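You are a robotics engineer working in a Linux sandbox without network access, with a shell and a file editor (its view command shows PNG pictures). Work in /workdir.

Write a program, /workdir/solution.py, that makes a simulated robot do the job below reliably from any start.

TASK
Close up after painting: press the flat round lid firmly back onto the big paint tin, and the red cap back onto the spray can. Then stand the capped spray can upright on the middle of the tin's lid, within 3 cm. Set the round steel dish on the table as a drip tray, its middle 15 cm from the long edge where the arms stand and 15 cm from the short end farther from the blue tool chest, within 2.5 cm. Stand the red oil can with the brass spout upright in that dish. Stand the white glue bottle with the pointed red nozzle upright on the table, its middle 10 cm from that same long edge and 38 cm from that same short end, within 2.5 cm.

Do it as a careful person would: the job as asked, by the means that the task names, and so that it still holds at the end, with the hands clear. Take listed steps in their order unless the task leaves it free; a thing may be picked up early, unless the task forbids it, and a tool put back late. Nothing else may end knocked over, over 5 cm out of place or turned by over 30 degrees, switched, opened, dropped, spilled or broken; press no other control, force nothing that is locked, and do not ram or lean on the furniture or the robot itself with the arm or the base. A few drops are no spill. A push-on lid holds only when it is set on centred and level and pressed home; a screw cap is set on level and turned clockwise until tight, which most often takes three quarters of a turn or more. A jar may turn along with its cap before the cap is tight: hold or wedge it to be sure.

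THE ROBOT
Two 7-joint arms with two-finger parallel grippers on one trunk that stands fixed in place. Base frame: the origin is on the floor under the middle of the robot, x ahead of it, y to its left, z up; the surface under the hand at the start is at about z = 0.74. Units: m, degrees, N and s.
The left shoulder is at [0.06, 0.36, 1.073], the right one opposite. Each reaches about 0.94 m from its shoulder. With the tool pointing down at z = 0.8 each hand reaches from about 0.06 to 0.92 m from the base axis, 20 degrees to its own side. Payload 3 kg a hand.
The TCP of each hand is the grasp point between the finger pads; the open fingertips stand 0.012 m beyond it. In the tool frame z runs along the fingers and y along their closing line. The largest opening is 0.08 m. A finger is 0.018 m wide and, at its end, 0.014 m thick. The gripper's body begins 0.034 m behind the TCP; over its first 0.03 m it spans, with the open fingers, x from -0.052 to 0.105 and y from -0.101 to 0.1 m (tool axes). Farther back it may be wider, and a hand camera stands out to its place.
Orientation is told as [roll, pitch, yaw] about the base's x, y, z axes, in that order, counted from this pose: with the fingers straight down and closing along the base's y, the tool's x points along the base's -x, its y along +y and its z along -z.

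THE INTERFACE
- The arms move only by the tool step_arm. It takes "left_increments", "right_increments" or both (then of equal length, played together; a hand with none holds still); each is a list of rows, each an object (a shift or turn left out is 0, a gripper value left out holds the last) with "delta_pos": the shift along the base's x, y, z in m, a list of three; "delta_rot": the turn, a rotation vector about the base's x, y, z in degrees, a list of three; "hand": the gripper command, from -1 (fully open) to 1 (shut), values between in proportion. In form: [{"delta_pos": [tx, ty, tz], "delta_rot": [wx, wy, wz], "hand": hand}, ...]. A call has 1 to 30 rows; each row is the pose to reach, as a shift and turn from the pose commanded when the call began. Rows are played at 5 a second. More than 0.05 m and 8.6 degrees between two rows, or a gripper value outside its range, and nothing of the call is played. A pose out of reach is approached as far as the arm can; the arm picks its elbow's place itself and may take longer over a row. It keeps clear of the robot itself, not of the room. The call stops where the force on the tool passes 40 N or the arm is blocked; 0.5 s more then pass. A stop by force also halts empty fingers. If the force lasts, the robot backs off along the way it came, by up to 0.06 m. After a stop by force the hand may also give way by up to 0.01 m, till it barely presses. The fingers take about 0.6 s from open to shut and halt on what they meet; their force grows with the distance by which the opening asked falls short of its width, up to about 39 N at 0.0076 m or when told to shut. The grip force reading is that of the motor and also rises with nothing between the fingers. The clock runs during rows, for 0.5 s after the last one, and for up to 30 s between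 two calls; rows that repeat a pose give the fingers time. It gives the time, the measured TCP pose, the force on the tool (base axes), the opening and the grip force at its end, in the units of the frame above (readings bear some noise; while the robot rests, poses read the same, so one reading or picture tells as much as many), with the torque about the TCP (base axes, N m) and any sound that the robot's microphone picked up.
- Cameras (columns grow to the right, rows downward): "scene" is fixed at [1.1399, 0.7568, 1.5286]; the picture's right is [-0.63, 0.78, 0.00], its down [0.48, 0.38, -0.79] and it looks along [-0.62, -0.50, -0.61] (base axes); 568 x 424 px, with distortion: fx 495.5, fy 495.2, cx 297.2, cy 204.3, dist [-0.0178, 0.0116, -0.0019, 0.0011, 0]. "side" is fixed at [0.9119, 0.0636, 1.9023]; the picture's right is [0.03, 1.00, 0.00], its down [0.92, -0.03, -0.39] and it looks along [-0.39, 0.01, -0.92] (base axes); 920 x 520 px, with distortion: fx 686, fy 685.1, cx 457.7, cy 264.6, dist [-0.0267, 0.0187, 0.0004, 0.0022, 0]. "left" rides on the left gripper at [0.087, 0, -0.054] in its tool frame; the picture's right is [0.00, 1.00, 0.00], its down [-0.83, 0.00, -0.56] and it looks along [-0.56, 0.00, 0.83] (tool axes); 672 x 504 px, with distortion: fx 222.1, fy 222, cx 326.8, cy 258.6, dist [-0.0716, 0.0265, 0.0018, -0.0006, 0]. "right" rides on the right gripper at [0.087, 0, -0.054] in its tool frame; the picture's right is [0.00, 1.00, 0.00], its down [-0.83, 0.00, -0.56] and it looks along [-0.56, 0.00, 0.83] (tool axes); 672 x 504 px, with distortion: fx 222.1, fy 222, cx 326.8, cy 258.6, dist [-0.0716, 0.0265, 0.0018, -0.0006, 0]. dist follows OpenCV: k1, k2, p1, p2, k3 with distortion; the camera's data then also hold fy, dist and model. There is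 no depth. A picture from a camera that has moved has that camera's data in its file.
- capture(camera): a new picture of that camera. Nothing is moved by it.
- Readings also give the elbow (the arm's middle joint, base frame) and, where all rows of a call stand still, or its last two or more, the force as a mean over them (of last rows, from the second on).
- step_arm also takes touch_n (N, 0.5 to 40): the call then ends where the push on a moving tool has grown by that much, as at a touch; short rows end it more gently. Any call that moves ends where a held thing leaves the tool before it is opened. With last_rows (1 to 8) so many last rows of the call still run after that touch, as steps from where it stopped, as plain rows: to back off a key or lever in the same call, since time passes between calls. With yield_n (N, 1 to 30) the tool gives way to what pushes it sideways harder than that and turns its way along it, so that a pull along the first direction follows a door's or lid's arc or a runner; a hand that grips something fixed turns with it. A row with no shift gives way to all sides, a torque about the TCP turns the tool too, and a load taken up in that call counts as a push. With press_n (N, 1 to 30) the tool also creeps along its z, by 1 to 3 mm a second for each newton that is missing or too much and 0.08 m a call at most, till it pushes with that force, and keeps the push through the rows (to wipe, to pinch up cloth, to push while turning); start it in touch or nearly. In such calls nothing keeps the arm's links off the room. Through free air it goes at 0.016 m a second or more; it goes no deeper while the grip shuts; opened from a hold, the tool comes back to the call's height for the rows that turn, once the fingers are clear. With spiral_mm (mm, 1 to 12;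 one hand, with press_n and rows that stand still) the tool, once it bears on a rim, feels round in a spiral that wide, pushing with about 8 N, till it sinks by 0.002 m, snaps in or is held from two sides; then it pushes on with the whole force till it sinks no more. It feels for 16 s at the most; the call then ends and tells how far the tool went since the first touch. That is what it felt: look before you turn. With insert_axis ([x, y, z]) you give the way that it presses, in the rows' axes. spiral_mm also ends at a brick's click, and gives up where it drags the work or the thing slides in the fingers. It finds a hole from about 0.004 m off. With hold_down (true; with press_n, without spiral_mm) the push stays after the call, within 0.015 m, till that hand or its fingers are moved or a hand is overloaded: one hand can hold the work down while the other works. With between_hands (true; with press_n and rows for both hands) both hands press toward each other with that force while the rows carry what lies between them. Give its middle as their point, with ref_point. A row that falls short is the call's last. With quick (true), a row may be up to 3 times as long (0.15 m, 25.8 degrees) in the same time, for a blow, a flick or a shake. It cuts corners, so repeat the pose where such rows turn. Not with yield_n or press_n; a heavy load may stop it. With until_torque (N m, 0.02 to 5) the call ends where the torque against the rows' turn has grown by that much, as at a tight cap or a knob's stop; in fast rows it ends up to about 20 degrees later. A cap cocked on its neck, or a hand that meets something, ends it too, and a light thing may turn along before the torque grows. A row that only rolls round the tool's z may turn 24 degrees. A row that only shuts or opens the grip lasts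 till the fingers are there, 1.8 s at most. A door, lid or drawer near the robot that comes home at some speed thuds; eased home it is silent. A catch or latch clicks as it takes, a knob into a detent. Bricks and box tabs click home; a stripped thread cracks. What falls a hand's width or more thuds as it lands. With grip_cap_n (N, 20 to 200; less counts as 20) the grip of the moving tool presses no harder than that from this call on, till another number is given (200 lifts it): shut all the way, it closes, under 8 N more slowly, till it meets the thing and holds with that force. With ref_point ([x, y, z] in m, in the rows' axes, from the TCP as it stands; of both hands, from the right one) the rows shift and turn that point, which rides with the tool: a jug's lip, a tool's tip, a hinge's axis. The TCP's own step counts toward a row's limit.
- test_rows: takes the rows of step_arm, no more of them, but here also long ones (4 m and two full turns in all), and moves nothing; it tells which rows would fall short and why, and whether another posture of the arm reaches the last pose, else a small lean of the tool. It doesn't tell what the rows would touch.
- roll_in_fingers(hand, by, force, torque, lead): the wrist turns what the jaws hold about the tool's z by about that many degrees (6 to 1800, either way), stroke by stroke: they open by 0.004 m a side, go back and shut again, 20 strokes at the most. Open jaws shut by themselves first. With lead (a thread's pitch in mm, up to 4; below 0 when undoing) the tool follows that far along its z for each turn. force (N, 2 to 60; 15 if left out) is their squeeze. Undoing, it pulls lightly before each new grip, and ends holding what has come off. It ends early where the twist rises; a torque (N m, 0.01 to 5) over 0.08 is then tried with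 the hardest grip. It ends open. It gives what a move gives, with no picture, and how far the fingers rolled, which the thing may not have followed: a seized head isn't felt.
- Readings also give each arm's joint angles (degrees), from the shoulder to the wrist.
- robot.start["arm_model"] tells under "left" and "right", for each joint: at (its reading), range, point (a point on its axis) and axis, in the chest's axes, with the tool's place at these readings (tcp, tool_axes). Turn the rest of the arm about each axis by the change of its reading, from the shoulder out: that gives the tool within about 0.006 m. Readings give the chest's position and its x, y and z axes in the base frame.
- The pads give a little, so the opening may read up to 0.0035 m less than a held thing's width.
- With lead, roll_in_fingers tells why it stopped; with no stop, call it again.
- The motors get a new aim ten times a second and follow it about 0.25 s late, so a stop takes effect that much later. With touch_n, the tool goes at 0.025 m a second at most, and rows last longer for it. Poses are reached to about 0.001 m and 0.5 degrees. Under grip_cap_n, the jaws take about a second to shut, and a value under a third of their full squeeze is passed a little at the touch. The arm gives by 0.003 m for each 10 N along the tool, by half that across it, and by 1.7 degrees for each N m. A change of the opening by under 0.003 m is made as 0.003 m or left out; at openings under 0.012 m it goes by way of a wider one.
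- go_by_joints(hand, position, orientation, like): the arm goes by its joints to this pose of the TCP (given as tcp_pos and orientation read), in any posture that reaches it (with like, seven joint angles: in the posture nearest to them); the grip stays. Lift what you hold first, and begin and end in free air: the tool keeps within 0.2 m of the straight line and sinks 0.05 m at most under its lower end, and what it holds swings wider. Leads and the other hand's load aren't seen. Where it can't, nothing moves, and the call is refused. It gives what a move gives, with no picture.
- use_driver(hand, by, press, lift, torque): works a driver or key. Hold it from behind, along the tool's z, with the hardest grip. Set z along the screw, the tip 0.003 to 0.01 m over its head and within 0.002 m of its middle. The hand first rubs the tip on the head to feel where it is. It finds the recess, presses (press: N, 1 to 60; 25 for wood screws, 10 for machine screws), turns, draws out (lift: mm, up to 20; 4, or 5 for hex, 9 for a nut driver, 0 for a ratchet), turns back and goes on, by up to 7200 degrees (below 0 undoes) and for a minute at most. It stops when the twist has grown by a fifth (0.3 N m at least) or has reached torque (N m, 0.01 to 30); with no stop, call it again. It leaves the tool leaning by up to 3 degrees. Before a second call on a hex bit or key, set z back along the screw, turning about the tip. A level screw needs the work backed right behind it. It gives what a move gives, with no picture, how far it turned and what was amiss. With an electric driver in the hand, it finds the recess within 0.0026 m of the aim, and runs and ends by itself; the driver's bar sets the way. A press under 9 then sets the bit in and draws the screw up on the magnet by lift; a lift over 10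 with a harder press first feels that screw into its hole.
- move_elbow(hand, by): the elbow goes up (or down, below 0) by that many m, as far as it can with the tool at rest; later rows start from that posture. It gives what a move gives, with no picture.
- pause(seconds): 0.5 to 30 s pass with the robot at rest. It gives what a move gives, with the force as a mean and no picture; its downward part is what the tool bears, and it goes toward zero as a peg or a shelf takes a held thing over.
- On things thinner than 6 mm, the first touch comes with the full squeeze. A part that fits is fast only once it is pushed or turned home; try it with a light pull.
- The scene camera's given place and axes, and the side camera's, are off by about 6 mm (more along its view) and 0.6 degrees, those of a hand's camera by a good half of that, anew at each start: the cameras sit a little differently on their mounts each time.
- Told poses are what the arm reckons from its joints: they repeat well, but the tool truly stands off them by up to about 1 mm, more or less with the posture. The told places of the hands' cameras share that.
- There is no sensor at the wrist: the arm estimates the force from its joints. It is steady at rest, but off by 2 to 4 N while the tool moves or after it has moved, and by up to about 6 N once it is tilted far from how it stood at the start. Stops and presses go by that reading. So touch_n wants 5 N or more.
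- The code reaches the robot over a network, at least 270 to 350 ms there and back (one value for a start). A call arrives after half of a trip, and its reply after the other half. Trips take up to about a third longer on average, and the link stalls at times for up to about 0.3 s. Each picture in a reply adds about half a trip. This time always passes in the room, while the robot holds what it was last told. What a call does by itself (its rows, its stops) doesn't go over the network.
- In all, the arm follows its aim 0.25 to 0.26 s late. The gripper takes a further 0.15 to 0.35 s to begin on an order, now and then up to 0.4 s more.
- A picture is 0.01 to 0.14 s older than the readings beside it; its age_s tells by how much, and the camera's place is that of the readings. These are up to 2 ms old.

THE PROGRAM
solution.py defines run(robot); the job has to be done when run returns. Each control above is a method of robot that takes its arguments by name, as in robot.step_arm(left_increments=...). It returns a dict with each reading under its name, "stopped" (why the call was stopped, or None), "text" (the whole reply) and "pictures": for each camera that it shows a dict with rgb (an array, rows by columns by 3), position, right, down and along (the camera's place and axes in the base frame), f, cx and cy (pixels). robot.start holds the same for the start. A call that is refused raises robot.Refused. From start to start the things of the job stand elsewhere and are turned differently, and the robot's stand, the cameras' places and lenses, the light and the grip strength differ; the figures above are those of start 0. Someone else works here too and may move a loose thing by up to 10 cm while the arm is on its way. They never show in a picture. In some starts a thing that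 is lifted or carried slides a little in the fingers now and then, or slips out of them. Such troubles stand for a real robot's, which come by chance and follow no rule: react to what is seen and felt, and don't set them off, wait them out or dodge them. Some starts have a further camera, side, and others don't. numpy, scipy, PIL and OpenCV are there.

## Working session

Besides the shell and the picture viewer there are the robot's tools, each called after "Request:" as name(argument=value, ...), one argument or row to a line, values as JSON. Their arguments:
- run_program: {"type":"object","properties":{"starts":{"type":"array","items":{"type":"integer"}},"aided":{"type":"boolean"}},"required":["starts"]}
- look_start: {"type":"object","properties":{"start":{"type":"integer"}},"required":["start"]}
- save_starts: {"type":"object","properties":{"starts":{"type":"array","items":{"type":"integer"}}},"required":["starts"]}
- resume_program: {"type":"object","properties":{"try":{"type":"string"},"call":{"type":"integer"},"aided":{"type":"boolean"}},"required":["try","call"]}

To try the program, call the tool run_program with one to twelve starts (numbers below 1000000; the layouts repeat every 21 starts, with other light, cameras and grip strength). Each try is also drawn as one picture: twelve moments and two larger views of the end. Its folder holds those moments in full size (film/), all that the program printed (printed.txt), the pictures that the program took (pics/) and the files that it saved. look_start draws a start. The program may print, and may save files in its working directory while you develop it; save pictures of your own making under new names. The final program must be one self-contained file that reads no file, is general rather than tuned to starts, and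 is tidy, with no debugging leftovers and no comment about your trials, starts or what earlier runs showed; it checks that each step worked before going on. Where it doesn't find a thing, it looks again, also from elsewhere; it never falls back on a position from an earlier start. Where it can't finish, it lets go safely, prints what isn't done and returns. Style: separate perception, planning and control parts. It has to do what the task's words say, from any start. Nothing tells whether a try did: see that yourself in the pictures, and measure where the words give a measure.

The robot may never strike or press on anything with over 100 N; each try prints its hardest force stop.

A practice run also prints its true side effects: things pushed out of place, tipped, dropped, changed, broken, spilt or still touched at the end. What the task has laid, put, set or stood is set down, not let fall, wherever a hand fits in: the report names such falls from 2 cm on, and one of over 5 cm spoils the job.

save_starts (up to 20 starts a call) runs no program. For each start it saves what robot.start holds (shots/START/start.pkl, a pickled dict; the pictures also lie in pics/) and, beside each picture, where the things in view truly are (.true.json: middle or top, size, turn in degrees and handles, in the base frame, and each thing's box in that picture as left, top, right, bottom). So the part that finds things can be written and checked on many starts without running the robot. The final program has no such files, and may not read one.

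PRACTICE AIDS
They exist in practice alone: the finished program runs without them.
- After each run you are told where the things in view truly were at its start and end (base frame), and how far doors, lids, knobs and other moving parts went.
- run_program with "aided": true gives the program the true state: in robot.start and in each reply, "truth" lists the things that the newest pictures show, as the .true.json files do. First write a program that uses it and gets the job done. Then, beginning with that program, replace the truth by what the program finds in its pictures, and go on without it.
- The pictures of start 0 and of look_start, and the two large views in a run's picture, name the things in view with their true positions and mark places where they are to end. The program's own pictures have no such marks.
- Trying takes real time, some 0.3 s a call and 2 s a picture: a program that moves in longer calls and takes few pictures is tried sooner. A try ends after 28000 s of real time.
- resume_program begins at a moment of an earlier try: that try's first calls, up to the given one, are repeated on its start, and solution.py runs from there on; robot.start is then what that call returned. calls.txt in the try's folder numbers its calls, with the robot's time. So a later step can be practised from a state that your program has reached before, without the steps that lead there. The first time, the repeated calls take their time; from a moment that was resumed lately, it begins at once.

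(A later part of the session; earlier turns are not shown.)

```bash
cd /workdir/dev; cat src/c_plan.py
```

```text
# ======================================================================================
# Planning
# ======================================================================================

STAND_LOW, STAND_HIGH = np.array([-0.3, -0.51, 0.0]), np.array([0.15, 0.51, 0.745])
CLUTTER_HEIGHT = 0.045
MIN_ELBOW_BEND = 40.0
PINCH_DEPTH = 0.008
LID_OVERHANG = 0.047
SWEEP = 0.0058  # metres of path that a degree of turn counts for
YAWS = np.arange(-270.0, 271.0, 15.0)

# Holds across a thing's axis: the width, and for each hold the fingers' slant from the axis, the
# height on the axis, how far short of the axis the TCP stays so that the palm is clear, and a cost.
CAP_HOLDS = [(0, 0.027, 0, 0), (12, 0.03, 0, 0.8), (24, 0.033, 0, 1.6), (36, 0.037, 0, 2.4), (50, 0.036, 0.004, 4)]
SIDE_HOLD = (90, 0.13, 0.006, 5)
HOLDS = {
    "cap": (0.065, CAP_HOLDS),
    "capped can": (0.065, [(slant, CAN_SHOULDER + height, short, cost) for slant, height, short, cost in CAP_HOLDS]
                   + [SIDE_HOLD]),
    "can": (0.065, [(50, 0.141, 0, 0), (60, 0.141, 0, 0.3), SIDE_HOLD]),
    "glue": (0.029, [(38, 0.1405, 0, 0.1), (48, 0.1405, 0, 0.3), (60, 0.1405, 0, 0.7)]),
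}
# Room to leave under a carried thing that can slide far in the fingers without leaving them.
SAG = {"cap": 0.02, "capped can": 0.01}

# The gripper's body, cameras and wrist as balls in the tool frame: x, y, z, radius.
HAND_BALLS = np.array(
    [(0, y, -0.068, 0.032) for y in np.linspace(-0.072, 0.072, 7)]
    + [(x, y, -0.045, 0.011) for x in (-0.01, 0.01) for y in np.linspace(-0.091, 0.091, 11)]
    + [(0, y, -0.088, 0.016) for y in (-0.088, 0.088)]
    + [(-0.035, 0, -0.062, 0.026), (0.095, 0, -0.066, 0.028), (0.06, 0, -0.09, 0.018)]
    + [(0, 0, z, 0.048) for z in (-0.125, -0.165, -0.205, -0.24)])
# One finger, from its pad outward.
FINGER_BALLS = np.array([(0, 0.008, 0.004, 0.008), (0, 0.01, -0.01, 0.009), (0, 0.015, -0.024, 0.012)])


class NoWay(Trouble):
    """No pose or route was found."""


class Kinematics:
    """One arm's forward and inverse kinematics, for many poses at a time."""

    def __init__(self, start, hand):
        model = start["arm_model"][hand]
        chest, chest_axes = np.array(start["chest position"]), np.array(start["chest axes"])
        self.rest = np.radians(model["at"])
        self.low, self.high = np.radians(model["range"]).T
        self.points = chest + np.array(model["point"]) @ chest_axes
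        self.axes = unit(np.array(model["axis"]) @ chest_axes)
        self.tcp = chest + np.array(model["tcp"]) @ chest_axes
        self.tool = Rotation.from_matrix((np.array(model["tool_axes"]) @ chest_axes).T).as_matrix()
        self.shoulder = self.points[0]
        self.mirror = np.sign(self.axes[0, 2])

    def forward(self, joints):
        """The TCPs, the tools' axes, and a point on and the direction of each joint's axis."""
        turn, shift = np.tile(np.eye(3), (len(joints), 1, 1)), np.zeros((len(joints), 3))
        points, axes = [], []
        for point, axis, angle in zip(self.points, self.axes, (joints - self.rest).T):
            points.append(turn @ point + shift)
            axes.append(turn @ axis)
            turn = turn @ Rotation.from_rotvec(np.outer(angle, axis)).as_matrix()
            shift = points[-1] - turn @ point
        return turn @ self.tcp + shift, turn @ self.tool, np.stack(points, 1), np.stack(axes, 1)

    def solve(self, poses):
        """Elbow-up joint angles for the poses, and the degrees left to a limit (below 0: out of reach)."""
        wanted = tool_axes(poses)
        way = bearing(poses[:, :3] - 0.2 * wanted[:, :, 2] - self.shoulder)
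        joints = np.tile([0.0, 20.0, 0.0, 110.0, 0.0, 50.0, 0.0], (len(poses), 1))
        joints[:, 0], joints[:, 6] = self.mirror * way, self.mirror * (way - poses[:, 5])
        joints = np.radians(joints)
        for step in range(16):
            lean = min(1.0, step / 7)
            tcp, tool, points, axes = self.forward(joints)
            aim = tool_axes(poses * [1, 1, 1, lean, lean, 1])
            place = poses[:, :3] + 0.2 * (aim - wanted)[:, :, 2]
            twist = Rotation.from_matrix(aim @ tool.transpose(0, 2, 1)).as_rotvec()
            error = np.hstack([place - tcp, 0.3 * twist])
            rates = np.concatenate([np.cross(axes, tcp[:, None] - points), 0.3 * axes], axis=2)
            normal = rates.transpose(0, 2, 1) @ rates + 1e-4 * np.eye(6)
            change = (rates @ np.linalg.solve(normal, error[..., None]))[..., 0]
            joints += change / np.maximum(1, np.abs(change).max(1, keepdims=True) / 0.5)
        room = np.degrees(np.minimum(joints - self.low, self.high - joints).min(1)) - 4
        room = np.minimum(room, np.degrees(joints[:, 3]) - MIN_ELBOW_BEND)
        return joints, np.where(np.linalg.norm(error, axis=1) < 1e-3, room, -1.0)

    def posture(self, pose):
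        return np.degrees(self.solve(pose[None])[0][0])

    def ready_pose(self, pose):
        """A pose high in free air, with the arm pointing toward this pose."""
        way = bearing(pose[:3] - self.shoulder)
        return np.r_[self.shoulder + 0.56 * heading(way) + 0.12 * UP, 0, 0, np.clip(pose[5], way - 90, way + 90)]

    def forearm_balls(self, joints):
        _, _, points, axes = self.forward(joints)
        wrist, run, bulge = points[:, 5], points[:, 3] - points[:, 5], self.mirror * axes[:, 5]
        balls = [(0, 0, 0.055), (0.5, 0.02, 0.055), (0.65, 0, 0.06), (0.8, 0, 0.06), (1, 0, 0.07),
                 (0, 0.08, 0.05), (0.15, 0.085, 0.04), (0.3, 0.07, 0.04)]
        centres = np.stack([wrist + share * run + out * bulge for share, out, _ in balls], axis=1)
        return centres, np.array([radius for _, _, radius in balls])

    def body_balls(self, joints, gap):
        """The whole arm as balls in the base frame, for one set of joint angles."""
        tcp, tool, points, _ = (part[0] for part in self.forward(joints[None]))
        hand = gripper_balls(gap)
        forearm, radii = self.forearm_balls(joints[None])
        upper_arm = np.vstack([np.linspace(points[3], points[1], 5), np.linspace(points[1], points[1] - 0.3 * UP, 4)])
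        return np.vstack([np.c_[tcp + hand[:, :3] @ tool.T, hand[:, 3]], np.c_[forearm[0], radii],
                          np.c_[upper_arm, np.full(9, 0.075)]])


def gripper_balls(gap):
    finger = FINGER_BALLS + [0, gap / 2, 0, 0]
    return np.vstack([HAND_BALLS, finger, finger * [1, -1, 1, 1]])


def load_balls(load):
    """Small balls over the skin of the thing in the hand, if any (given in the tool frame)."""
    balls = [np.zeros((0, 4))]
    for a, b, radius in load.rods() if load else ():
        stations = np.linspace(a - SAG.get(load.name, 0) * load.axis, b, 2 + int(np.linalg.norm(b - a) / 0.025))
        if radius > 0.01:
            ring = heading(np.linspace(0, 360, int(radius / 0.004), endpoint=False)) @ load.axes.T
            stations, radius = (stations[:, None] + radius * ring).reshape(-1, 3), 0.0
        balls.append(np.c_[stations, np.full(len(stations), radius)])
    return np.vstack(balls)


def outside_distance(*excesses):
    """Signed distance to a shape, from how far points lie beyond each of its square-set faces."""
    beyond = np.sqrt(sum(np.maximum(excess, 0) ** 2 for excess in excesses))
    return beyond + np.minimum(functools.reduce(np.maximum, excesses), 0)


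def rod_distance(points, a, b, radius):
    offset = points - (a + b) / 2
    along = offset @ unit(b - a)
    across = np.sqrt(np.maximum(np.einsum("...i,...i", offset, offset) - along ** 2, 0))
    return outside_distance(across - radius, np.abs(along) - np.linalg.norm(b - a) / 2)


@dataclass(frozen=True, eq=False)
class Grip:
    """A way to hold a thing: the pose, the opening on the way in, the width held, and a cost."""
    pose: np.ndarray
    opening: float
    width: float
    cost: float = 0.0

    def holds(self, gap):
        return gap > 0.001 and abs(gap - self.width) < 0.006


@dataclass(frozen=True, eq=False)
class Goal:
    """Where a thing is to stand, on what, and a place that its spout should not point at."""
    foot: np.ndarray
    support: str = "table"
    shun: np.ndarray = None


@dataclass(frozen=True, eq=False)
class Transfer:
    hand: str
    grip: Grip
    place: np.ndarray


def wall_grips(dish):
    return [Grip(np.r_[dish.point(0, 0.032) + 0.0695 * heading(yaw + 90 * side), -19 * side, 0, yaw], 0.036, 0.003)
            for yaw in YAWS for side in (1, -1)]


def spout_grips(oil):
    grips = []
    for station, roll, lean, flip in itertools.product((2, 3), range(-90, 91, 30), range(-45, 46, 15), (0, 180)):
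        ahead, up = unit(SPOUT[station + 1] - SPOUT[station - 1])
        axes = oil.axes @ turned([roll * ahead, 0, roll * up]) @ turned([0, lean, 0]) @ turned(flip * UP) @ TOOL_DOWN
        cost = abs(lean + 5) / 30 + abs(roll) / 20 + 2 * (station - 2) + flip / 900
        grips += [Grip(pose_of(oil.point(*SPOUT[station]), axes, near_yaw), 0.05, 0.0085, cost)
                  for near_yaw in (-180, 180) if axes[2, 2] < -0.4]
    return grips


def axis_grips(thing):
    grips = []
    width, holds = HOLDS[thing.name]
    for slant, height, short, cost in holds:
        if thing.tilt < 5:
            turns = [(0, -slant, yaw) for yaw in YAWS]
        else:
            turns = [(0, (thing.tilt - slant) * (-1) ** half_turns, bearing(thing.axis) + 180 * half_turns)
                     for half_turns in range(-2, 3)]
        poses = [np.r_[thing.point(0, height), turn] for turn in turns]
        for pose, roll in itertools.product(poses, (0,) if thing.tilt < 5 else (0, 20, -20)):
            pose = swung(pose, pose[:3], roll * thing.axis)
            grips.append(Grip(shifted(pose, -short * tool_axes(pose)[:, 2]), min(width + 0.04, FULL_GAP), width,
                              cost + abs(roll) / 10))
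    return grips


def grips_on(thing):
    """The ways to hold a thing: the dish by its wall, the oil can by its spout, the rest across the axis."""
    if thing.name != "oil":
        return wall_grips(thing) if thing.name == "dish" else axis_grips(thing)
    grips = spout_grips(thing)
    balls, poses = gripper_balls(grips[0].opening), np.array([grip.pose for grip in grips])
    points = poses[:, None, :3] + balls[:, :3] @ tool_axes(poses).transpose(0, 2, 1)
    way_down = points + np.multiply.outer(np.arange(0, 0.06, 0.008), UP)[:, None, None]
    clearances = np.min([rod_distance(way_down, *rod) - balls[:, 3] for rod in thing.rods()], axis=(0, 1, 3))
    return list(itertools.compress(grips, clearances > 0.002))


def placing(pose, load, foot):
    """The pose, turned as little as may be from this one, in which the load stands upright at foot."""
    pose = swung(pose, pose[:3], load.carried_to(pose).righting)
    return shifted(pose, foot - load.carried_to(pose).foot)


class Planner:
    """Chooses hands, grips and routes that the arms can reach and that keep clear of everything."""

    def __init__(self, start, world):
        self.arms = {hand: Kinematics(start, hand) for hand in HANDS}
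        self.world = world
        self.failed_grips = []

    def clearances(self, points, radii, ignore):
        """For rows of balls: the least clearance of each row to each obstacle."""
        distances = [np.min([rod_distance(points, *rod) for rod in thing.rods()], axis=0)
                     for name, thing in self.world.obstacles.items() if name not in ignore]
        distances.append(outside_distance(*np.moveaxis(np.maximum(STAND_LOW - points, points - STAND_HIGH), -1, 0)))
        height = points[..., 2] - TABLE_Z
        if self.world.table is not None and "table" not in ignore:
            from_edge, from_end = self.world.table.measure(points)
            distances.append(outside_distance(-from_edge, -from_end, height))
        if "clutter" not in ignore:
            distances.append(outside_distance(self.world.clutter_distance(points), height - CLUTTER_HEIGHT))
        return np.stack([(distance - radii).min(1) for distance in distances], axis=1)

    def hand_clearances(self, poses, gap, load, ignore):
        balls = np.vstack([gripper_balls(gap), load_balls(load)])
        points = poses[:, None, :3] + balls[:, :3] @ tool_axes(poses).transpose(0, 2, 1)
        return self.clearances(points, balls[:, 3], (*ignore, load and load.name))

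    def survey(self, hand, poses, gap, load=None, ignore=()):
        """For each pose: the joints' room, and the clearance to each obstacle (rows by obstacles)."""
        joints, room = self.arms[hand].solve(poses)
        forearm = self.clearances(*self.arms[hand].forearm_balls(joints), (*ignore, load and load.name))
        return room, np.minimum(forearm, self.hand_clearances(poses, gap, load, ignore))

    def strain(self, hand, poses, gap, load=None, ignore=(), rises=(0.0, 0.04, 0.09)):
        """A cost for coming down to each pose from above; infinite where that can't be done."""
        cost = np.zeros(len(poses))
        for rise in rises:
            live = np.isfinite(cost)
            if not live.any():
                break
            room, clearance = self.survey(hand, shifted(poses[live], rise * UP), gap, load, ignore)
            clearance = clearance.min(1)
            here = 3 * np.maximum(0, 1 - room / 25) ** 2 + 6 * np.maximum(0, 1 - clearance / 0.04) ** 2
            cost[live] = np.where((room > 0) & (clearance > 0.003), np.maximum(cost[live], here), np.inf)
        return cost

    def twist(self, hand, poses):
        """A small cost for turning the hand away from where the arm points."""
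        return np.abs(poses[:, 5] - bearing(poses[:, :3] - self.arms[hand].shoulder)) / 200

    def best_pose(self, hand, poses, gap, costs=0.0, ignore=(), rises=(0.0, 0.04, 0.09)):
        poses = np.array(poses)
        cost = costs + self.strain(hand, poses, gap, ignore=ignore, rises=rises) + self.twist(hand, poses)
        if not np.isfinite(cost.min()):
            raise NoWay(f"the {hand} hand has no clear pose near {np.round(poses[0, :3], 2)}")
        return poses[np.argmin(cost)]

    def best_place(self, hand, pose, load, opening, goal, ignore=()):
        """The cost and the best pose with which to stand the load, now held at pose, at the goal."""
        turns = np.arange(-180.0, 181.0, 15.0)
        places = placing(pose, load, goal.foot) + np.outer(turns, [0, 0, 0, 0, 0, 1])
        places[:, :3] = goal.foot - tool_axes(places) @ load.foot
        cost = (self.strain(hand, places, opening, load, (*ignore, "table", goal.support))
                + self.twist(hand, places) + np.abs(turns) / 200)
        if goal.shun is not None:
            cost += np.maximum(0, tool_axes(places) @ load.axes[:, 0] @ unit(goal.shun - goal.foot) - 0.3) * 2
        return cost.min(), places[np.argmin(cost)]

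    def in_the_way(self, thing, goal):
        """A thing without which this one could be stood at the goal, and that can itself be moved; or None."""
        for other in self.world.others(thing.name):
            movable = other.name in (*HOLDS, "dish", "oil") and other.name != goal.support
            if movable and self.transfer(thing, goal, (other.name,)):
                return other
        return None

    def transfer(self, thing, goal, ignore=()):
        """The best hand, grip and end pose that stand the thing at the goal, or None."""
        grips = grips_on(thing)
        picks = np.array([grip.pose for grip in grips])
        close_by = (*ignore, thing.name, "table" if thing.tilt < 45 else "clutter")
        grip_costs = [grip.cost + sum(pose_distance(grip.pose, failed.pose) < 0.1 for failed in self.failed_grips)
                      for grip in grips]
        best, best_cost = None, np.inf
        for hand in HANDS:
            costs = (self.strain(hand, picks, grips[0].opening, ignore=close_by) + self.twist(hand, picks)
                     + grip_costs + level_distance(goal.foot, self.arms[hand].shoulder))
            for index in np.argsort(costs)[:60]:
                if costs[index] >= best_cost:
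                    break
                grip = grips[index]
                cost, place = self.best_place(hand, grip.pose, thing.relative_to(grip.pose), grip.opening, goal, ignore)
                if costs[index] + cost < best_cost:
                    best, best_cost = Transfer(hand, grip, place), costs[index] + cost
        return best

    def route(self, hand, start, goal, gap, load=None, ignore=()):
        """Waypoints from start to goal: up, across (round things or over them) and straight down."""
        end_room, end_clearance = self.survey(hand, np.array([start, goal]), gap, load, ignore)

        def roomy(poses, clearance, margin):
            allowed = [clear - 0.003 + 0.3 * level_distance(poses, end)[:, None]
                       for end, clear in zip((start, goal), end_clearance)]
            return (clearance >= np.minimum(margin, np.minimum(*allowed))).all(1)

        def passable(poses, margin):
            room, clearance = self.survey(hand, poses, gap, load, ignore)
            return roomy(poses, clearance, margin) & (room > min(0, end_room[0] - 1e-3))

        span = goal - start
        across = np.r_[unit(np.cross(UP, span[:3] + [1e-6, 0, 0])), 0, 0, 0]
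        vias = [[]] + [[start + np.r_[share * span[:3], turn * span[3:]] + aside * across]
                       for share in (0.25, 0.5, 0.75) for turn in (0, share, 1)
                       for aside in (0, 0.06, -0.06, 0.12, -0.12, 0.2, -0.2)]
        rises = np.outer(np.arange(0, 0.45, 0.01), [0, 0, 1, 0, 0, 0])
        for margin in (0.025, 0.012):
            ceilings = [end[2] + rises[np.logical_and.accumulate(passable(end + rises, margin)), 2].max(initial=0)
                        for end in (start, goal)]
            options = []
            for z, via in itertools.product(min(start[2], goal[2]) + rises[::2, 2], vias):
                first, last = (at_height(end, np.clip(z, end[2], top)) for end, top in zip((start, goal), ceilings))
                path = np.array([start, first, *(at_height(pose, max(pose[2], z)) for pose in via), last, goal])
                length = np.linalg.norm(np.diff(path[:, :3], axis=0), axis=1).sum()
                if via or z < max(ceilings) + 0.02:
                    options.append((length + 0.1 * len(via) + (z if load else 0), path))
            options.sort(key=lambda option: option[0])
            for batch in (options[:4], options[4:40], options[40:]):
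                paths = [path for _, path in batch]
                probes = np.array([spread(path[1:-1], np.array([4, 2, 6, 3, 5, 1, 7]) / 8) for path in paths])
                hopeful = np.arange(len(paths))
                for probe in range(7):
                    if len(hopeful):
                        poses = probes[hopeful, probe]
                        hopeful = hopeful[roomy(poses, self.hand_clearances(poses, gap, load, ignore), margin)]
                for path in (paths[index] for index in hopeful[::1 + len(hopeful) // 80]):
                    count = 2 + int(path_length(path)[-1] / 0.012)
                    if passable(np.vstack([path, spread(path, np.linspace(0, 1, count))]), margin).all():
                        return path[1:]
        raise NoWay(f"the {hand} hand has no clear route to {np.round(goal[:3], 2)}")

    def unwinding(self, hand, start, joints, gap, load):
        """A pose near start to which the arm can swing, joint by joint, back into its usual posture."""
        arm = self.arms[hand]
        shifts = itertools.product((0, -0.1, 0.1), (0, -0.1, 0.1), (0, 0.1, 0.2, 0.3))
        poses = np.array([shifted(start, shift) for shift in shifts])
        postures, room = arm.solve(poses)
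        best, best_room = None, 0
        for pose, posture in zip(poses[room > 0], postures[room > 0]):
            tcps, tools, _, _ = arm.forward(np.linspace(np.radians(joints), posture, 30))
            swing = np.array([pose_of(tcp, tool, 0) for tcp, tool in zip(tcps, tools)])
            clearance = np.minimum(self.hand_clearances(swing, gap, load, ()).min(1), 0.1)
            if clearance.min() >= min(clearance[0], 0.02) and clearance.mean() > best_room:
                best, best_room = pose, clearance.mean()
        if best is None:
            raise NoWay(f"the {hand} arm has no room to unwind")
        return best

    def lid_pinches(self, hand, middle):
        """Poses that pinch, from the side, the part of the lid that overhangs the long edge."""
        side = self.arms[hand].mirror
        ways = bearing(self.world.table.inward) + side * np.array([20.0, 27.0, 34.0])
        places = at_height(middle, TABLE_Z + LID_HEIGHT / 2) - (LID_RADIUS - PINCH_DEPTH) * heading(ways)
        return np.array([np.r_[place, 90 * side, 0, way - 90 * side] for place, way in zip(places, ways)])

    def lid_ledge(self, hand, lid):
        """The waypoints along which to slide the lid until it overhangs where the hand can pinch it."""
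        table = self.world.table
        from_edge, from_end = table.measure(lid.foot)
        best, best_cost = None, np.inf
        for slide in np.arange(-0.2, 0.45, 0.03):
            ledge = table.place(LID_RADIUS - LID_OVERHANG, from_end + slide)
            pinches = self.lid_pinches(hand, ledge)
            pinches[:, :3] -= 0.05 * tool_axes(pinches)[:, :, 2]
            reach = self.strain(hand, pinches, 0.03, ignore=("lid", "table"), rises=(0, 0.1, 0.2)).min()
            bends = ((0.05, from_end + slide / 2), (0.05, from_end), (from_edge, from_end + slide))
            for via in [[]] + [[table.place(*bend)] for bend in bends]:
                path = np.array([lid.foot, *via, ledge])
                trail = np.vstack([np.linspace(a, b, 12) for a, b in zip(path, path[1:])])
                free = self.floor_room(trail, ("lid",)) - LID_RADIUS
                cost = reach + 3 * abs(slide) + 0.2 * len(via) + 300 * max(0, min(0.015, free[0]) - free.min())
                if cost < best_cost:
                    best, best_cost = path[1:], cost
        if best is None:
            raise NoWay("there is no place along the table's edge where the lid can be pinched")
        return best

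    def lid_laying(self, hand, lid_in_hand):
        """The pose that lays the pinched lid on the tin's rim, the lower finger just clear of the wall."""
        side, tin = self.arms[hand].mirror, self.world.things["tin"]
        ways = side * np.arange(-30.0, 121.0, 10.0)
        places = tin.point(0, TIN_HEIGHT + LID_HEIGHT / 2) - (TIN_RADIUS + FINGERTIP + 0.005) * heading(ways)
        poses = np.array([np.r_[place, 90 * side, 0, way - 90 * side] for place, way in zip(places, ways)])
        backed = np.c_[places - 0.04 * heading(ways), poses[:, 3:]]
        cost = (self.strain(hand, poses, 0.03, lid_in_hand, ("tin", "clutter"), rises=(0, 0.04))
                + self.strain(hand, backed, 0.03, ignore=("tin", "lid", "clutter")) + np.abs(side * ways - 45) / 60)
        if not np.isfinite(cost.min()):
            raise NoWay("the hand has no room to lay the lid on the tin")
        return poses[np.argmin(cost)]

    def floor_room(self, places, ignore):
        """How far places on the table are from whatever else stands there."""
        room = [self.world.clutter_distance(places)]
        for name, thing in self.world.obstacles.items():
            if name not in ignore:
                room += [level_distance(places, point) - radius
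                         for a, b, radius in thing.rods() for point in np.linspace(a, b, 4)]
        return np.min(room, axis=0)

    def lookouts(self, hand, place):
        """Poses from which the hand's camera looks at a place from different sides."""
        facing = bearing(place - self.arms[hand].shoulder)
        for yaw in (facing - 75, facing, facing + 75):
            stand_offs = itertools.product((0.05, 0.12), (0, 0.1, 0.2, 0.35), (0.28, 0.35, 0.43))
            poses = np.array([np.r_[place - back * heading(yaw) - short * heading(facing) + height * UP, 0, 0, yaw]
                              for back, short, height in stand_offs])
            distances = np.linalg.norm(poses[:, :3] - place, axis=1)
            with contextlib.suppress(NoWay):
                yield self.best_pose(hand, poses, FULL_GAP, 10 * distances, rises=(0,))

    def spare_place(self, thing, keep_free):
        """The nearest roomy place on the table for a thing that has to wait."""
        places = self.world.table_places(thing.foot, 0.5, 0.02)
        room = np.min([self.floor_room(places, (thing.name,)), np.minimum(*self.world.table.measure(places)) + 0.05,
                       *(level_distance(places, place) - DISH_RADIUS for place in keep_free)], axis=0)
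        crowding = np.maximum(0, radius_of(thing.name) + 0.08 - room)
        return Goal(places[np.argmin(level_distance(places, thing.foot) + 10 * crowding)])


def path_length(path):
    """The running length of a path of poses; a turn counts as the sweep of a point far out on the hand."""
    steps = np.diff(path, axis=0)
    sizes = np.maximum(np.linalg.norm(steps[:, :3], axis=1), np.linalg.norm(steps[:, 3:], axis=1) * SWEEP)
    return np.r_[0, np.cumsum(sizes + 1e-9)]


def pose_distance(a, b):
    return path_length(np.array([a, b]))[-1]


def spread(path, shares):
    """The poses at these shares of a path's length."""
    lengths = path_length(path)
    return np.stack([np.interp(shares * lengths[-1], lengths, column) for column in np.transpose(path)], axis=1)
```

Request:
run_program(
  starts=[64,65,66,67,68,69,70,71,72,73,74,75],
)

```text
start 64: the program ran to its end; ended at 345 s after 188 calls; force stops 0; side effects: none; picture: runs/029_start64/film.png
truly, at the start (base frame, m): paint tin middle [0.861, 0.369, 0.818], turned 1.0 degrees; spray can middle [0.489, 0.023, 0.829], turned 27.0 degrees; lid middle [0.54, 0.34, 0.742], turned -90.0 degrees; steel parts dish middle [0.641, -0.198, 0.761], turned 89.0 degrees; table front strip top [0.56, 0.17, 0.74], turned -90.0 degrees; oil can middle [0.713, 0.039, 0.833], turned 164.0 degrees; parts dish top [0.641, -0.198, 0.754], turned 89.0 degrees; glue bottle middle [0.853, 0.179, 0.827], turned -119.0 degrees; lid middle [0.55, 0.18, 0.766], turned -90.0 degrees; red test probe middle [0.791, -0.138, 0.773], turned 155.0 degrees; wall switch toggle middle [0.773, -0.114, 0.756], turned to -26.0 degrees (shut -26.0, open 26.0); wall switch middle [0.787, -0.121, 0.756],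 turned -98.0 degrees; red test lead middle [0.82, -0.137, 0.765]; red lead plug middle [0.806, -0.172, 0.744], turned 146.0 degrees; black test lead middle [0.814, -0.133, 0.747]; 3 mm hex key middle [0.867, 0.091, 0.757], turned -74.0 degrees
truly, at the end (base frame, m): paint tin middle [0.861, 0.369, 0.818], turned 1.0 degrees; spray can middle [0.861, 0.369, 0.988], turned 42.0 degrees; lid middle [0.861, 0.369, 0.897], turned -113.0 degrees; steel parts dish middle [0.582, -0.255, 0.761], turned 92.0 degrees; table front strip top [0.56, 0.17, 0.74], turned -90.0 degrees; oil can middle [0.609, -0.264, 0.847], turned 163.0 degrees; parts dish top [0.582, -0.255, 0.754], turned 92.0 degrees; glue bottle middle [0.533, -0.026, 0.827], turned -149.0 degrees
truly, parts that move: wall switch toggle turns from -26 (shut) to 26 (open) degrees: -26 at the start, -26 to -26 on the way, -26 at the end; multimeter dial turns from -60 (shut) to 60 (open) degrees: -60 at the start, -60 to -60 on the way, -60 at the end

start 65: the program ran to its end; ended at 359 s after 191 calls; force stops 0; side effects: none; picture: runs/029_start65/film.png
truly, at the start (base frame, m): paint tin middle [0.775, 0.408, 0.818], turned 99.0 degrees; spray can middle [0.591, 0.098, 0.829], turned -162.0 degrees; lid middle [0.54, 0.39, 0.742], turned -90.0 degrees; steel parts dish middle [0.61, -0.262, 0.761], turned 86.0 degrees; table front strip top [0.56, 0.22, 0.74], turned -90.0 degrees; oil can middle [0.513, -0.005, 0.833], turned -176.0 degrees; parts dish top [0.61, -0.262, 0.754], turned 86.0 degrees; glue bottle middle [0.788, 0.267, 0.827], turned 94.0 degrees; lid middle [0.55, 0.23, 0.766], turned -90.0 degrees
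truly, at the end (base frame, m): paint tin middle [0.775, 0.408, 0.818], turned 99.0 degrees; spray can middle [0.776, 0.407, 0.99], turned -162.0 degrees; lid middle [0.775, 0.408, 0.899], turned -113.0 degrees; steel parts dish middle [0.58, -0.204, 0.761], turned 78.0 degrees; table front strip top [0.56, 0.22, 0.74], turned -90.0 degrees; oil can middle [0.607, -0.202, 0.847], turned -176.0 degrees; parts dish top [0.58, -0.204, 0.754], turned 78.0 degrees; glue bottle middle [0.532, 0.026, 0.827], turned -41.0 degrees
truly, parts that move: wall switch toggle turns from -26 (shut) to 26 (open) degrees: -26 at the start, -26 to -26 on the way, -26 at the end; multimeter dial turns from -60 (shut) to 60 (open) degrees: -60 at the start, -60 to -60 on the way, -60 at the end; chrome tape hook slides from 0 (shut) to 950 (open) mm: -0 at the start, -0 to -0 on the way, -0 at the end

start 66: the program ran to its end; ended at 370 s after 193 calls; force stops 0; side effects: none; picture: runs/029_start66/film.png
truly, at the start (base frame, m): paint tin middle [0.755, 0.416, 0.818], turned -157.0 degrees; spray can middle [0.597, -0.052, 0.829], turned 42.0 degrees; lid middle [0.54, 0.39, 0.742], turned -90.0 degrees; steel parts dish middle [0.635, -0.275, 0.761], turned -165.0 degrees; table front strip top [0.56, 0.22, 0.74], turned -90.0 degrees; oil can middle [0.66, 0.07, 0.833], turned 0.0 degrees; parts dish top [0.635, -0.275, 0.754], turned -165.0 degrees; glue bottle middle [0.758, 0.193, 0.827], turned -35.0 degrees; lid middle [0.55, 0.23, 0.766], turned -90.0 degrees; red test probe middle [0.791, -0.087, 0.773], turned 155.0 degrees; wall switch middle [0.787, -0.071, 0.756], turned -98.0 degrees; red test lead middle [0.82, -0.086, 0.765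]; red lead plug middle [0.806, -0.122, 0.744], turned 146.0 degrees; black test lead middle [0.814, -0.083, 0.747]; spare lead with a bare end middle [0.856, -0.069, 0.767]
truly, at the end (base frame, m): paint tin middle [0.755, 0.416, 0.818], turned -157.0 degrees; spray can middle [0.757, 0.416, 0.99], turned 72.0 degrees; lid middle [0.755, 0.416, 0.899], turned -114.0 degrees; steel parts dish middle [0.583, -0.207, 0.761], turned -165.0 degrees; table front strip top [0.56, 0.22, 0.74], turned -90.0 degrees; oil can middle [0.555, -0.214, 0.847], turned 15.0 degrees; glue bottle middle [0.534, 0.025, 0.827], turned -64.0 degrees
truly, parts that move: wall switch toggle turns from -26 (shut) to 26 (open) degrees: -26 at the start, -26 to -26 on the way, -26 at the end; multimeter dial turns from -60 (shut) to 60 (open) degrees: -60 at the start, -60 to -60 on the way, -60 at the end

start 67: the program ran to its end; ended at 387 s after 215 calls; force stops 0; side effects: none; picture: runs/029_start67/film.png
truly, at the start (base frame, m): paint tin middle [0.801, 0.343, 0.818], turned -16.0 degrees; spray can middle [0.489, 0.106, 0.829], turned -125.0 degrees; lid middle [0.54, 0.39, 0.742], turned -90.0 degrees; steel parts dish middle [0.516, -0.108, 0.761], turned 22.0 degrees; oil can middle [0.66, 0.07, 0.833], turned 0.0 degrees; parts dish top [0.516, -0.108, 0.754], turned 22.0 degrees; glue bottle middle [0.769, 0.167, 0.827], turned -134.0 degrees; lid middle [0.55, 0.23, 0.766], turned -90.0 degrees
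truly, at the end (base frame, m): paint tin middle [0.801, 0.343, 0.818], turned -16.0 degrees; spray can middle [0.801, 0.344, 0.99], turned -124.0 degrees; lid middle [0.801, 0.343, 0.899], turned -126.0 degrees; steel parts dish middle [0.585, -0.205, 0.761], turned 15.0 degrees; table front strip top [0.56, 0.22, 0.74], turned -90.0 degrees; oil can middle [0.557, -0.214, 0.847], turned 16.0 degrees; glue bottle middle [0.532, 0.025, 0.827], turned -100.0 degrees
truly, parts that move: wall switch toggle turns from -26 (shut) to 26 (open) degrees: -26 at the start, -26 to -26 on the way, -26 at the end; multimeter dial turns from -60 (shut) to 60 (open) degrees: -60 at the start, -60 to -60 on the way, -60 at the end; chrome tape hook slides from 0 (shut) to 950 (open) mm: -0 at the start, -0 to -0 on the way, -0 at the end
Trouble: the dish left the right hand

start 68: the program ran to its end; ended at 413 s after 208 calls; force stops 0; side effects: none; picture: runs/029_start68/film.png
truly, at the start (base frame, m): paint tin middle [0.807, 0.334, 0.818], turned -74.0 degrees; spray can middle [0.43, -0.092, 0.829], turned 71.0 degrees; lid middle [0.49, 0.34, 0.742], turned -90.0 degrees; steel parts dish middle [0.605, -0.338, 0.761], turned -110.0 degrees; table front strip top [0.51, 0.17, 0.74], turned -90.0 degrees; oil can middle [0.595, -0.036, 0.833], turned -92.0 degrees; parts dish top [0.605, -0.338, 0.754], turned -110.0 degrees; glue bottle middle [0.689, 0.009, 0.827], turned 134.0 degrees; red test probe middle [0.741, -0.137, 0.773], turned 155.0 degrees; wall switch middle [0.737, -0.121, 0.756], turned -98.0 degrees; lid middle [0.5, 0.18, 0.766], turned -90.0 degrees; red test lead middle [0.77, -0.136, 0.765]; red lead plug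 middle [0.756, -0.172, 0.744], turned 146.0 degrees; black test lead middle [0.764, -0.133, 0.747]; spare lead with a bare end middle [0.806, -0.119, 0.767]; black lead plug middle [0.82, -0.111, 0.744], turned 80.0 degrees
truly, at the end (base frame, m): paint tin middle [0.807, 0.334, 0.818], turned -74.0 degrees; spray can middle [0.808, 0.332, 0.99], turned 71.0 degrees; lid middle [0.807, 0.334, 0.899], turned -125.0 degrees; steel parts dish middle [0.533, -0.255, 0.761], turned -108.0 degrees; table front strip top [0.51, 0.17, 0.74], turned -90.0 degrees; oil can middle [0.56, -0.248, 0.847], turned -163.0 degrees; parts dish top [0.533, -0.255, 0.754], turned -108.0 degrees; glue bottle middle [0.482, -0.026, 0.827], turned 164.0 degrees
truly, parts that move: multimeter dial turns from -60 (shut) to 60 (open) degrees: -60 at the start, -60 to -60 on the way, -60 at the end; wall switch toggle turns from -26 (shut) to 26 (open) degrees: -26 at the start, -26 to -26 on the way, -26 at the end
Trouble: the oil left the right hand

start 69: the program ran to its end; ended at 385 s after 199 calls; force stops 0; side effects: none; picture: runs/029_start69/film.png
truly, at the start (base frame, m): paint tin middle [0.735, 0.397, 0.818], turned 69.0 degrees; spray can middle [0.459, 0.072, 0.829], turned -123.0 degrees; lid middle [0.49, 0.34, 0.742], turned -90.0 degrees; steel parts dish middle [0.568, -0.32, 0.761], turned -47.0 degrees; table front strip top [0.51, 0.17, 0.74], turned -90.0 degrees; oil can middle [0.483, -0.057, 0.833], turned 165.0 degrees; parts dish top [0.568, -0.32, 0.754], turned -47.0 degrees; glue bottle middle [0.893, 0.276, 0.827], turned 129.0 degrees; red test probe middle [0.741, -0.138, 0.773], turned 155.0 degrees; red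 test lead middle [0.77, -0.137, 0.765]; wall switch middle [0.737, -0.121, 0.756], turned -98.0 degrees; red lead plug middle [0.756, -0.172, 0.744], turned 146.0 degrees; black test lead middle [0.764, -0.133, 0.747]; spare lead with a bare end middle [0.806, -0.119, 0.767]; lid middle [0.5, 0.18, 0.766], turned -90.0 degrees; black lead plug middle [0.82, -0.111, 0.744], turned 80.0 degrees
truly, at the end (base frame, m): paint tin middle [0.735, 0.397, 0.818], turned 69.0 degrees; spray can middle [0.737, 0.397, 0.99], turned -92.0 degrees; lid middle [0.735, 0.397, 0.899], turned -117.0 degrees; steel parts dish middle [0.533, -0.256, 0.761], turned -51.0 degrees; table front strip top [0.51, 0.17, 0.74], turned -90.0 degrees; oil can middle [0.56, -0.263, 0.847], turned 166.0 degrees; parts dish top [0.533, -0.256, 0.754], turned -51.0 degrees; glue bottle middle [0.483, -0.027, 0.827], turned 54.0 degrees
truly, parts that move: multimeter dial turns from -60 (shut) to 60 (open) degrees: -60 at the start, -60 to -60 on the way, -60 at the end; wall switch toggle turns from -26 (shut) to 26 (open) degrees: -26 at the start, -26 to -26 on the way, -26 at the end; chrome tape hook slides from 0 (shut) to 950 (open) mm: -0 at the start, -0 to -0 on the way, -0 at the end; socket case lid turns from 0 (shut) to 165 (open) degrees: -0 at the start, -0 to -0 on the way, -0 at the end

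start 70: the program ran to its end; ended at 410 s after 213 calls; force stops 1, the hardest at 40 N; side effects: none; picture: runs/029_start70/film.png
truly, at the start (base frame, m): paint tin middle [0.898, 0.3, 0.818], turned 152.0 degrees; spray can middle [0.63, -0.138, 0.829], turned -55.0 degrees; lid middle [0.59, 0.34, 0.742], turned -90.0 degrees; steel parts dish middle [0.572, -0.331, 0.761], turned 12.0 degrees; table front strip top [0.61, 0.17, 0.74], turned -90.0 degrees; oil can middle [0.71, 0.02, 0.833], turned 0.0 degrees; parts dish top [0.572, -0.331, 0.754], turned 12.0 degrees; glue bottle middle [0.772, 0.15, 0.827], turned -8.0 degrees; red test probe middle [0.841, -0.138, 0.773], turned 155.0 degrees; wall switch middle [0.837, -0.121, 0.756], turned -98.0 degrees; red test lead middle [0.87, -0.137, 0.765]; red lead plug middle [0.856, -0.172, 0.744], turned 146.0 degrees; black test lead middle [0.864, -0.133, 0.747]
truly, at the end (base frame, m): paint tin middle [0.898, 0.3, 0.818], turned 152.0 degrees; spray can middle [0.898, 0.299, 0.99], turned -56.0 degrees; lid middle [0.898, 0.3, 0.899], turned -116.0 degrees; steel parts dish middle [0.633, -0.257, 0.761], turned 3.0 degrees; table front strip top [0.61, 0.17, 0.74], turned -90.0 degrees; oil can middle [0.604, -0.259, 0.847], turned 1.0 degrees; parts dish top [0.633, -0.257, 0.754], turned 3.0 degrees; glue bottle middle [0.582, -0.028, 0.827], turned -7.0 degrees
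truly, parts that move: wall switch toggle turns from -26 (shut) to 26 (open) degrees: -26 at the start, -26 to -26 on the way, -26 at the end; multimeter dial turns from -60 (shut) to 60 (open) degrees: -60 at the start, -60 to -60 on the way, -60 at the end

start 71: the program ran to its end; ended at 354 s after 189 calls; force stops 0; side effects: none; picture: runs/029_start71/film.png
truly, at the start (base frame, m): paint tin middle [0.811, 0.374, 0.818], turned -59.0 degrees; spray can middle [0.564, 0.124, 0.829], turned 169.0 degrees; lid middle [0.54, 0.39, 0.742], turned -90.0 degrees; steel parts dish middle [0.717, -0.289, 0.761], turned -175.0 degrees; table front strip top [0.56, 0.22, 0.74], turned -90.0 degrees; oil can middle [0.535, 0.005, 0.833], turned -164.0 degrees; parts dish top [0.717, -0.289, 0.754], turned -175.0 degrees; glue bottle middle [0.763, 0.17, 0.827], turned -21.0 degrees; lid middle [0.55, 0.23, 0.766], turned -90.0 degrees; red test probe middle [0.791, -0.088, 0.773], turned 155.0 degrees; wall switch middle [0.787, -0.071, 0.756], turned -98.0 degrees; red test lead middle [0.82, -0.087, 0.765]; red lead plug middle [0.806, -0.122, 0.744], turned 146.0 degrees; black test lead middle [0.814, -0.083, 0.747]; spare lead with a bare end middle [0.856, -0.069, 0.767]; black lead plug middle [0.87, -0.061, 0.744], turned 80.0 degrees
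truly, at the end (base frame, m): paint tin middle [0.811, 0.374, 0.818], turned -59.0 degrees; spray can middle [0.813, 0.374, 0.99], turned -176.0 degrees; lid middle [0.811, 0.374, 0.899], turned -124.0 degrees; steel parts dish middle [0.582, -0.207, 0.761], turned -179.0 degrees; table front strip top [0.56, 0.22, 0.74], turned -90.0 degrees; oil can middle [0.609, -0.2, 0.847], turned -165.0 degrees; glue bottle middle [0.53, 0.023, 0.827], turned 9.0 degrees
truly, parts that move: wall switch toggle turns from -26 (shut) to 26 (open) degrees: -26 at the start, -26 to -26 on the way, -26 at the end; multimeter dial turns from -60 (shut) to 60 (open) degrees: -60 at the start, -60 to -60 on the way, -60 at the end; chrome tape hook slides from 0 (shut) to 950 (open) mm: -0 at the start, -0 to -0 on the way, -0 at the end; large diagonal pliers handle turns from 0 (shut) to 32 (open) degrees: 0 at the start, 0 to 0 on the way, 0 at the end

start 72: the program ran to its end; ended at 381 s after 192 calls; force stops 0; side effects: none; picture: runs/029_start72/film.png
truly, at the start (base frame, m): paint tin middle [0.871, 0.317, 0.818], turned -130.0 degrees; spray can middle [0.464, -0.045, 0.829], turned 106.0 degrees; lid middle [0.54, 0.34, 0.742], turned -90.0 degrees; steel parts dish middle [0.638, -0.332, 0.761], turned -53.0 degrees; table front strip top [0.56, 0.17, 0.74], turned -90.0 degrees; oil can middle [0.574, 0.08, 0.833], turned 8.0 degrees; parts dish top [0.638, -0.332, 0.754], turned -53.0 degrees; glue bottle middle [0.757, 0.143, 0.827], turned -145.0 degrees; red test probe middle [0.791, -0.137, 0.773], turned 155.0 degrees; wall switch middle [0.787, -0.121, 0.756], turned -98.0 degrees; red test lead middle [0.82, -0.136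, 0.765]; black test lead middle [0.814, -0.133, 0.747]; red lead plug middle [0.806, -0.172, 0.744], turned 146.0 degrees; spare lead with a bare end middle [0.856, -0.119, 0.767]; lid middle [0.55, 0.18, 0.766], turned -90.0 degrees
truly, at the end (base frame, m): paint tin middle [0.871, 0.317, 0.818], turned -130.0 degrees; spray can middle [0.874, 0.317, 0.99], turned 106.0 degrees; lid middle [0.871, 0.317, 0.899], turned -113.0 degrees; steel parts dish middle [0.582, -0.257, 0.761], turned -52.0 degrees; table front strip top [0.56, 0.17, 0.74], turned -90.0 degrees; oil can middle [0.554, -0.261, 0.847], turned 8.0 degrees; glue bottle middle [0.534, -0.027, 0.827], turned -146.0 degrees
truly, parts that move: wall switch toggle turns from -26 (shut) to 26 (open) degrees: -26 at the start, -26 to -26 on the way, -26 at the end; multimeter dial turns from -60 (shut) to 60 (open) degrees: -60 at the start, -60 to -60 on the way, -60 at the end; chrome tape hook slides from 0 (shut) to 950 (open) mm: -0 at the start, -0 to -0 on the way, -0 at the end

start 73: the program ran to its end; ended at 348 s after 187 calls; force stops 0; side effects: none; picture: runs/029_start73/film.png
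truly, at the start (base frame, m): paint tin middle [0.781, 0.405, 0.818], turned 110.0 degrees; spray can middle [0.632, 0.156, 0.829], turned -96.0 degrees; lid middle [0.54, 0.39, 0.742], turned -90.0 degrees; steel parts dish middle [0.654, -0.252, 0.761], turned 1.0 degrees; table front strip top [0.56, 0.22, 0.74], turned -90.0 degrees; oil can middle [0.539, -0.015, 0.833], turned 35.0 degrees; parts dish top [0.654, -0.252, 0.754], turned 1.0 degrees; glue bottle middle [0.769, 0.216, 0.827], turned 78.0 degrees; lid middle [0.55, 0.23, 0.766], turned -90.0 degrees; red test probe middle [0.791, -0.087, 0.773], turned 155.0 degrees; wall switch toggle middle [0.773, -0.064, 0.756], turned to -26.0 degrees (shut -26.0, open 26.0); wall switch middle [0.787, -0.071, 0.756], turned -98.0 degrees; red test lead middle [0.82, -0.086, 0.765]; black test lead middle [0.814, -0.083, 0.747]; red lead plug middle [0.806, -0.122, 0.744], turned 146.0 degrees; spare lead with a bare end middle [0.856, -0.069, 0.767]
truly, at the end (base frame, m): paint tin middle [0.781, 0.405, 0.818], turned 110.0 degrees; spray can middle [0.782, 0.406, 0.99], turned -97.0 degrees; lid middle [0.781, 0.405, 0.899], turned -113.0 degrees; steel parts dish middle [0.582, -0.206, 0.761], turned 0.0 degrees; table front strip top [0.56, 0.22, 0.74], turned -90.0 degrees; oil can middle [0.556, -0.218, 0.847], turned 20.0 degrees; glue bottle middle [0.533, 0.023, 0.827], turned -12.0 degrees
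truly, parts that move: wall switch toggle turns from -26 (shut) to 26 (open) degrees: -26 at the start, -26 to -26 on the way, -26 at the end; multimeter dial turns from -60 (shut) to 60 (open) degrees: -60 at the start, -60 to -60 on the way, -60 at the end; chrome tape hook slides from 0 (shut) to 950 (open) mm: -0 at the start, -0 to -0 on the way, -0 at the end

start 74: the program ran to its end; ended at 681 s after 326 calls; force stops 0; side effects: hex key black tipped; oil can tipped; hex key black was pushed out of place; oil can was dropped, not set down; oil can was let fall 14 cm into its place; picture: runs/029_start74/film.png
truly, at the start (base frame, m): paint tin middle [0.682, 0.387, 0.818], turned 73.0 degrees; spray can middle [0.53, -0.067, 0.829], turned -172.0 degrees; lid middle [0.49, 0.34, 0.742], turned -90.0 degrees; steel parts dish middle [0.468, -0.319, 0.761], turned 61.0 degrees; table front strip top [0.51, 0.17, 0.74], turned -90.0 degrees; oil can middle [0.652, 0.091, 0.833], turned -139.0 degrees; parts dish top [0.468, -0.319, 0.754], turned 61.0 degrees; glue bottle middle [0.829, 0.237, 0.827], turned 57.0 degrees; lid middle [0.5, 0.18, 0.766], turned -90.0 degrees; red test probe middle [0.741, -0.138, 0.773], turned 155.0 degrees; wall switch middle [0.737, -0.121, 0.756], turned -98.0 degrees; red test lead middle [0.77, -0.137, 0.765]; red lead plug middle [0.756, -0.172, 0.744], turned 146.0 degrees; black test lead middle [0.764, -0.133, 0.747]; spare lead with a bare end middle [0.806, -0.119, 0.767]; black lead plug middle [0.82, -0.111, 0.744], turned 80.0 degrees
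truly, at the end (base frame, m): paint tin middle [0.682, 0.387, 0.818], turned 73.0 degrees; spray can middle [0.685, 0.391, 0.99], turned -141.0 degrees; lid middle [0.682, 0.387, 0.899], turned -114.0 degrees; steel parts dish middle [0.531, -0.255, 0.761], turned 66.0 degrees; table front strip top [0.51, 0.17, 0.74], turned -90.0 degrees; oil can middle [0.751, -0.03, 0.773], turned -97.0 degrees; parts dish top [0.531, -0.255, 0.754], turned 66.0 degrees; glue bottle middle [0.482, -0.026, 0.827], turned 59.0 degrees
truly, parts that move: multimeter dial turns from -60 (shut) to 60 (open) degrees: -60 at the start, -60 to -60 on the way, -60 at the end; wall switch toggle turns from -26 (shut) to 26 (open) degrees: -26 at the start, -26 to -26 on the way, -26 at the end; chrome tape hook slides from 0 (shut) to 950 (open) mm: -0 at the start, -0 to -0 on the way, -0 at the end
Trouble: the oil left the right hand
Trouble: no hand has room to move the oil
Trouble: no hand has room to move the oil
Trouble: no hand has room to move the oil
Trouble: no hand has room to move the oil
Trouble: no hand has room to move the oil
Trouble: no hand has room to move the oil
Trouble: no hand has room to move the oil
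Trouble: the glue left the left hand
Trouble: the glue did not come to rest at the height of its place
Not done: stand the oil can in the dish.

start 75: the program ran to its end; ended at 389 s after 195 calls; force stops 0; side effects: none; picture: runs/029_start75/film.png
truly, at the start (base frame, m): paint tin middle [0.811, 0.315, 0.818], turned 37.0 degrees; spray can middle [0.464, -0.115, 0.829], turned -162.0 degrees; lid middle [0.54, 0.29, 0.742], turned -90.0 degrees; steel parts dish middle [0.51, -0.292, 0.761], turned 131.0 degrees; table front strip top [0.56, 0.12, 0.74], turned -90.0 degrees; oil can middle [0.604, -0.061, 0.833], turned -67.0 degrees; parts dish top [0.51, -0.292, 0.754], turned 131.0 degrees; glue bottle middle [0.73, 0.073, 0.827], turned -152.0 degrees; lid middle [0.55, 0.13, 0.766], turned -90.0 degrees; multimeter dial middle [0.886, 0.51, 0.779], turned to -60.0 degrees (shut -60.0, open 60.0)
truly, at the end (base frame, m): paint tin middle [0.811, 0.315, 0.818], turned 37.0 degrees; spray can middle [0.813, 0.315, 0.99], turned -131.0 degrees; lid middle [0.811, 0.315, 0.899], turned -124.0 degrees; steel parts dish middle [0.584, -0.307, 0.761], turned 129.0 degrees; table front strip top [0.56, 0.12, 0.74], turned -90.0 degrees; oil can middle [0.61, -0.297, 0.847], turned -157.0 degrees; parts dish top [0.584, -0.307, 0.754], turned 129.0 degrees; glue bottle middle [0.532, -0.076, 0.827], turned -151.0 degrees
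truly, parts that move: multimeter dial turns from -60 (shut) to 60 (open) degrees: -60 at the start, -60 to -60 on the way, -60 at the end; wall switch toggle turns from -26 (shut) to 26 (open) degrees: -26 at the start, -26 to -26 on the way, -26 at the end
```

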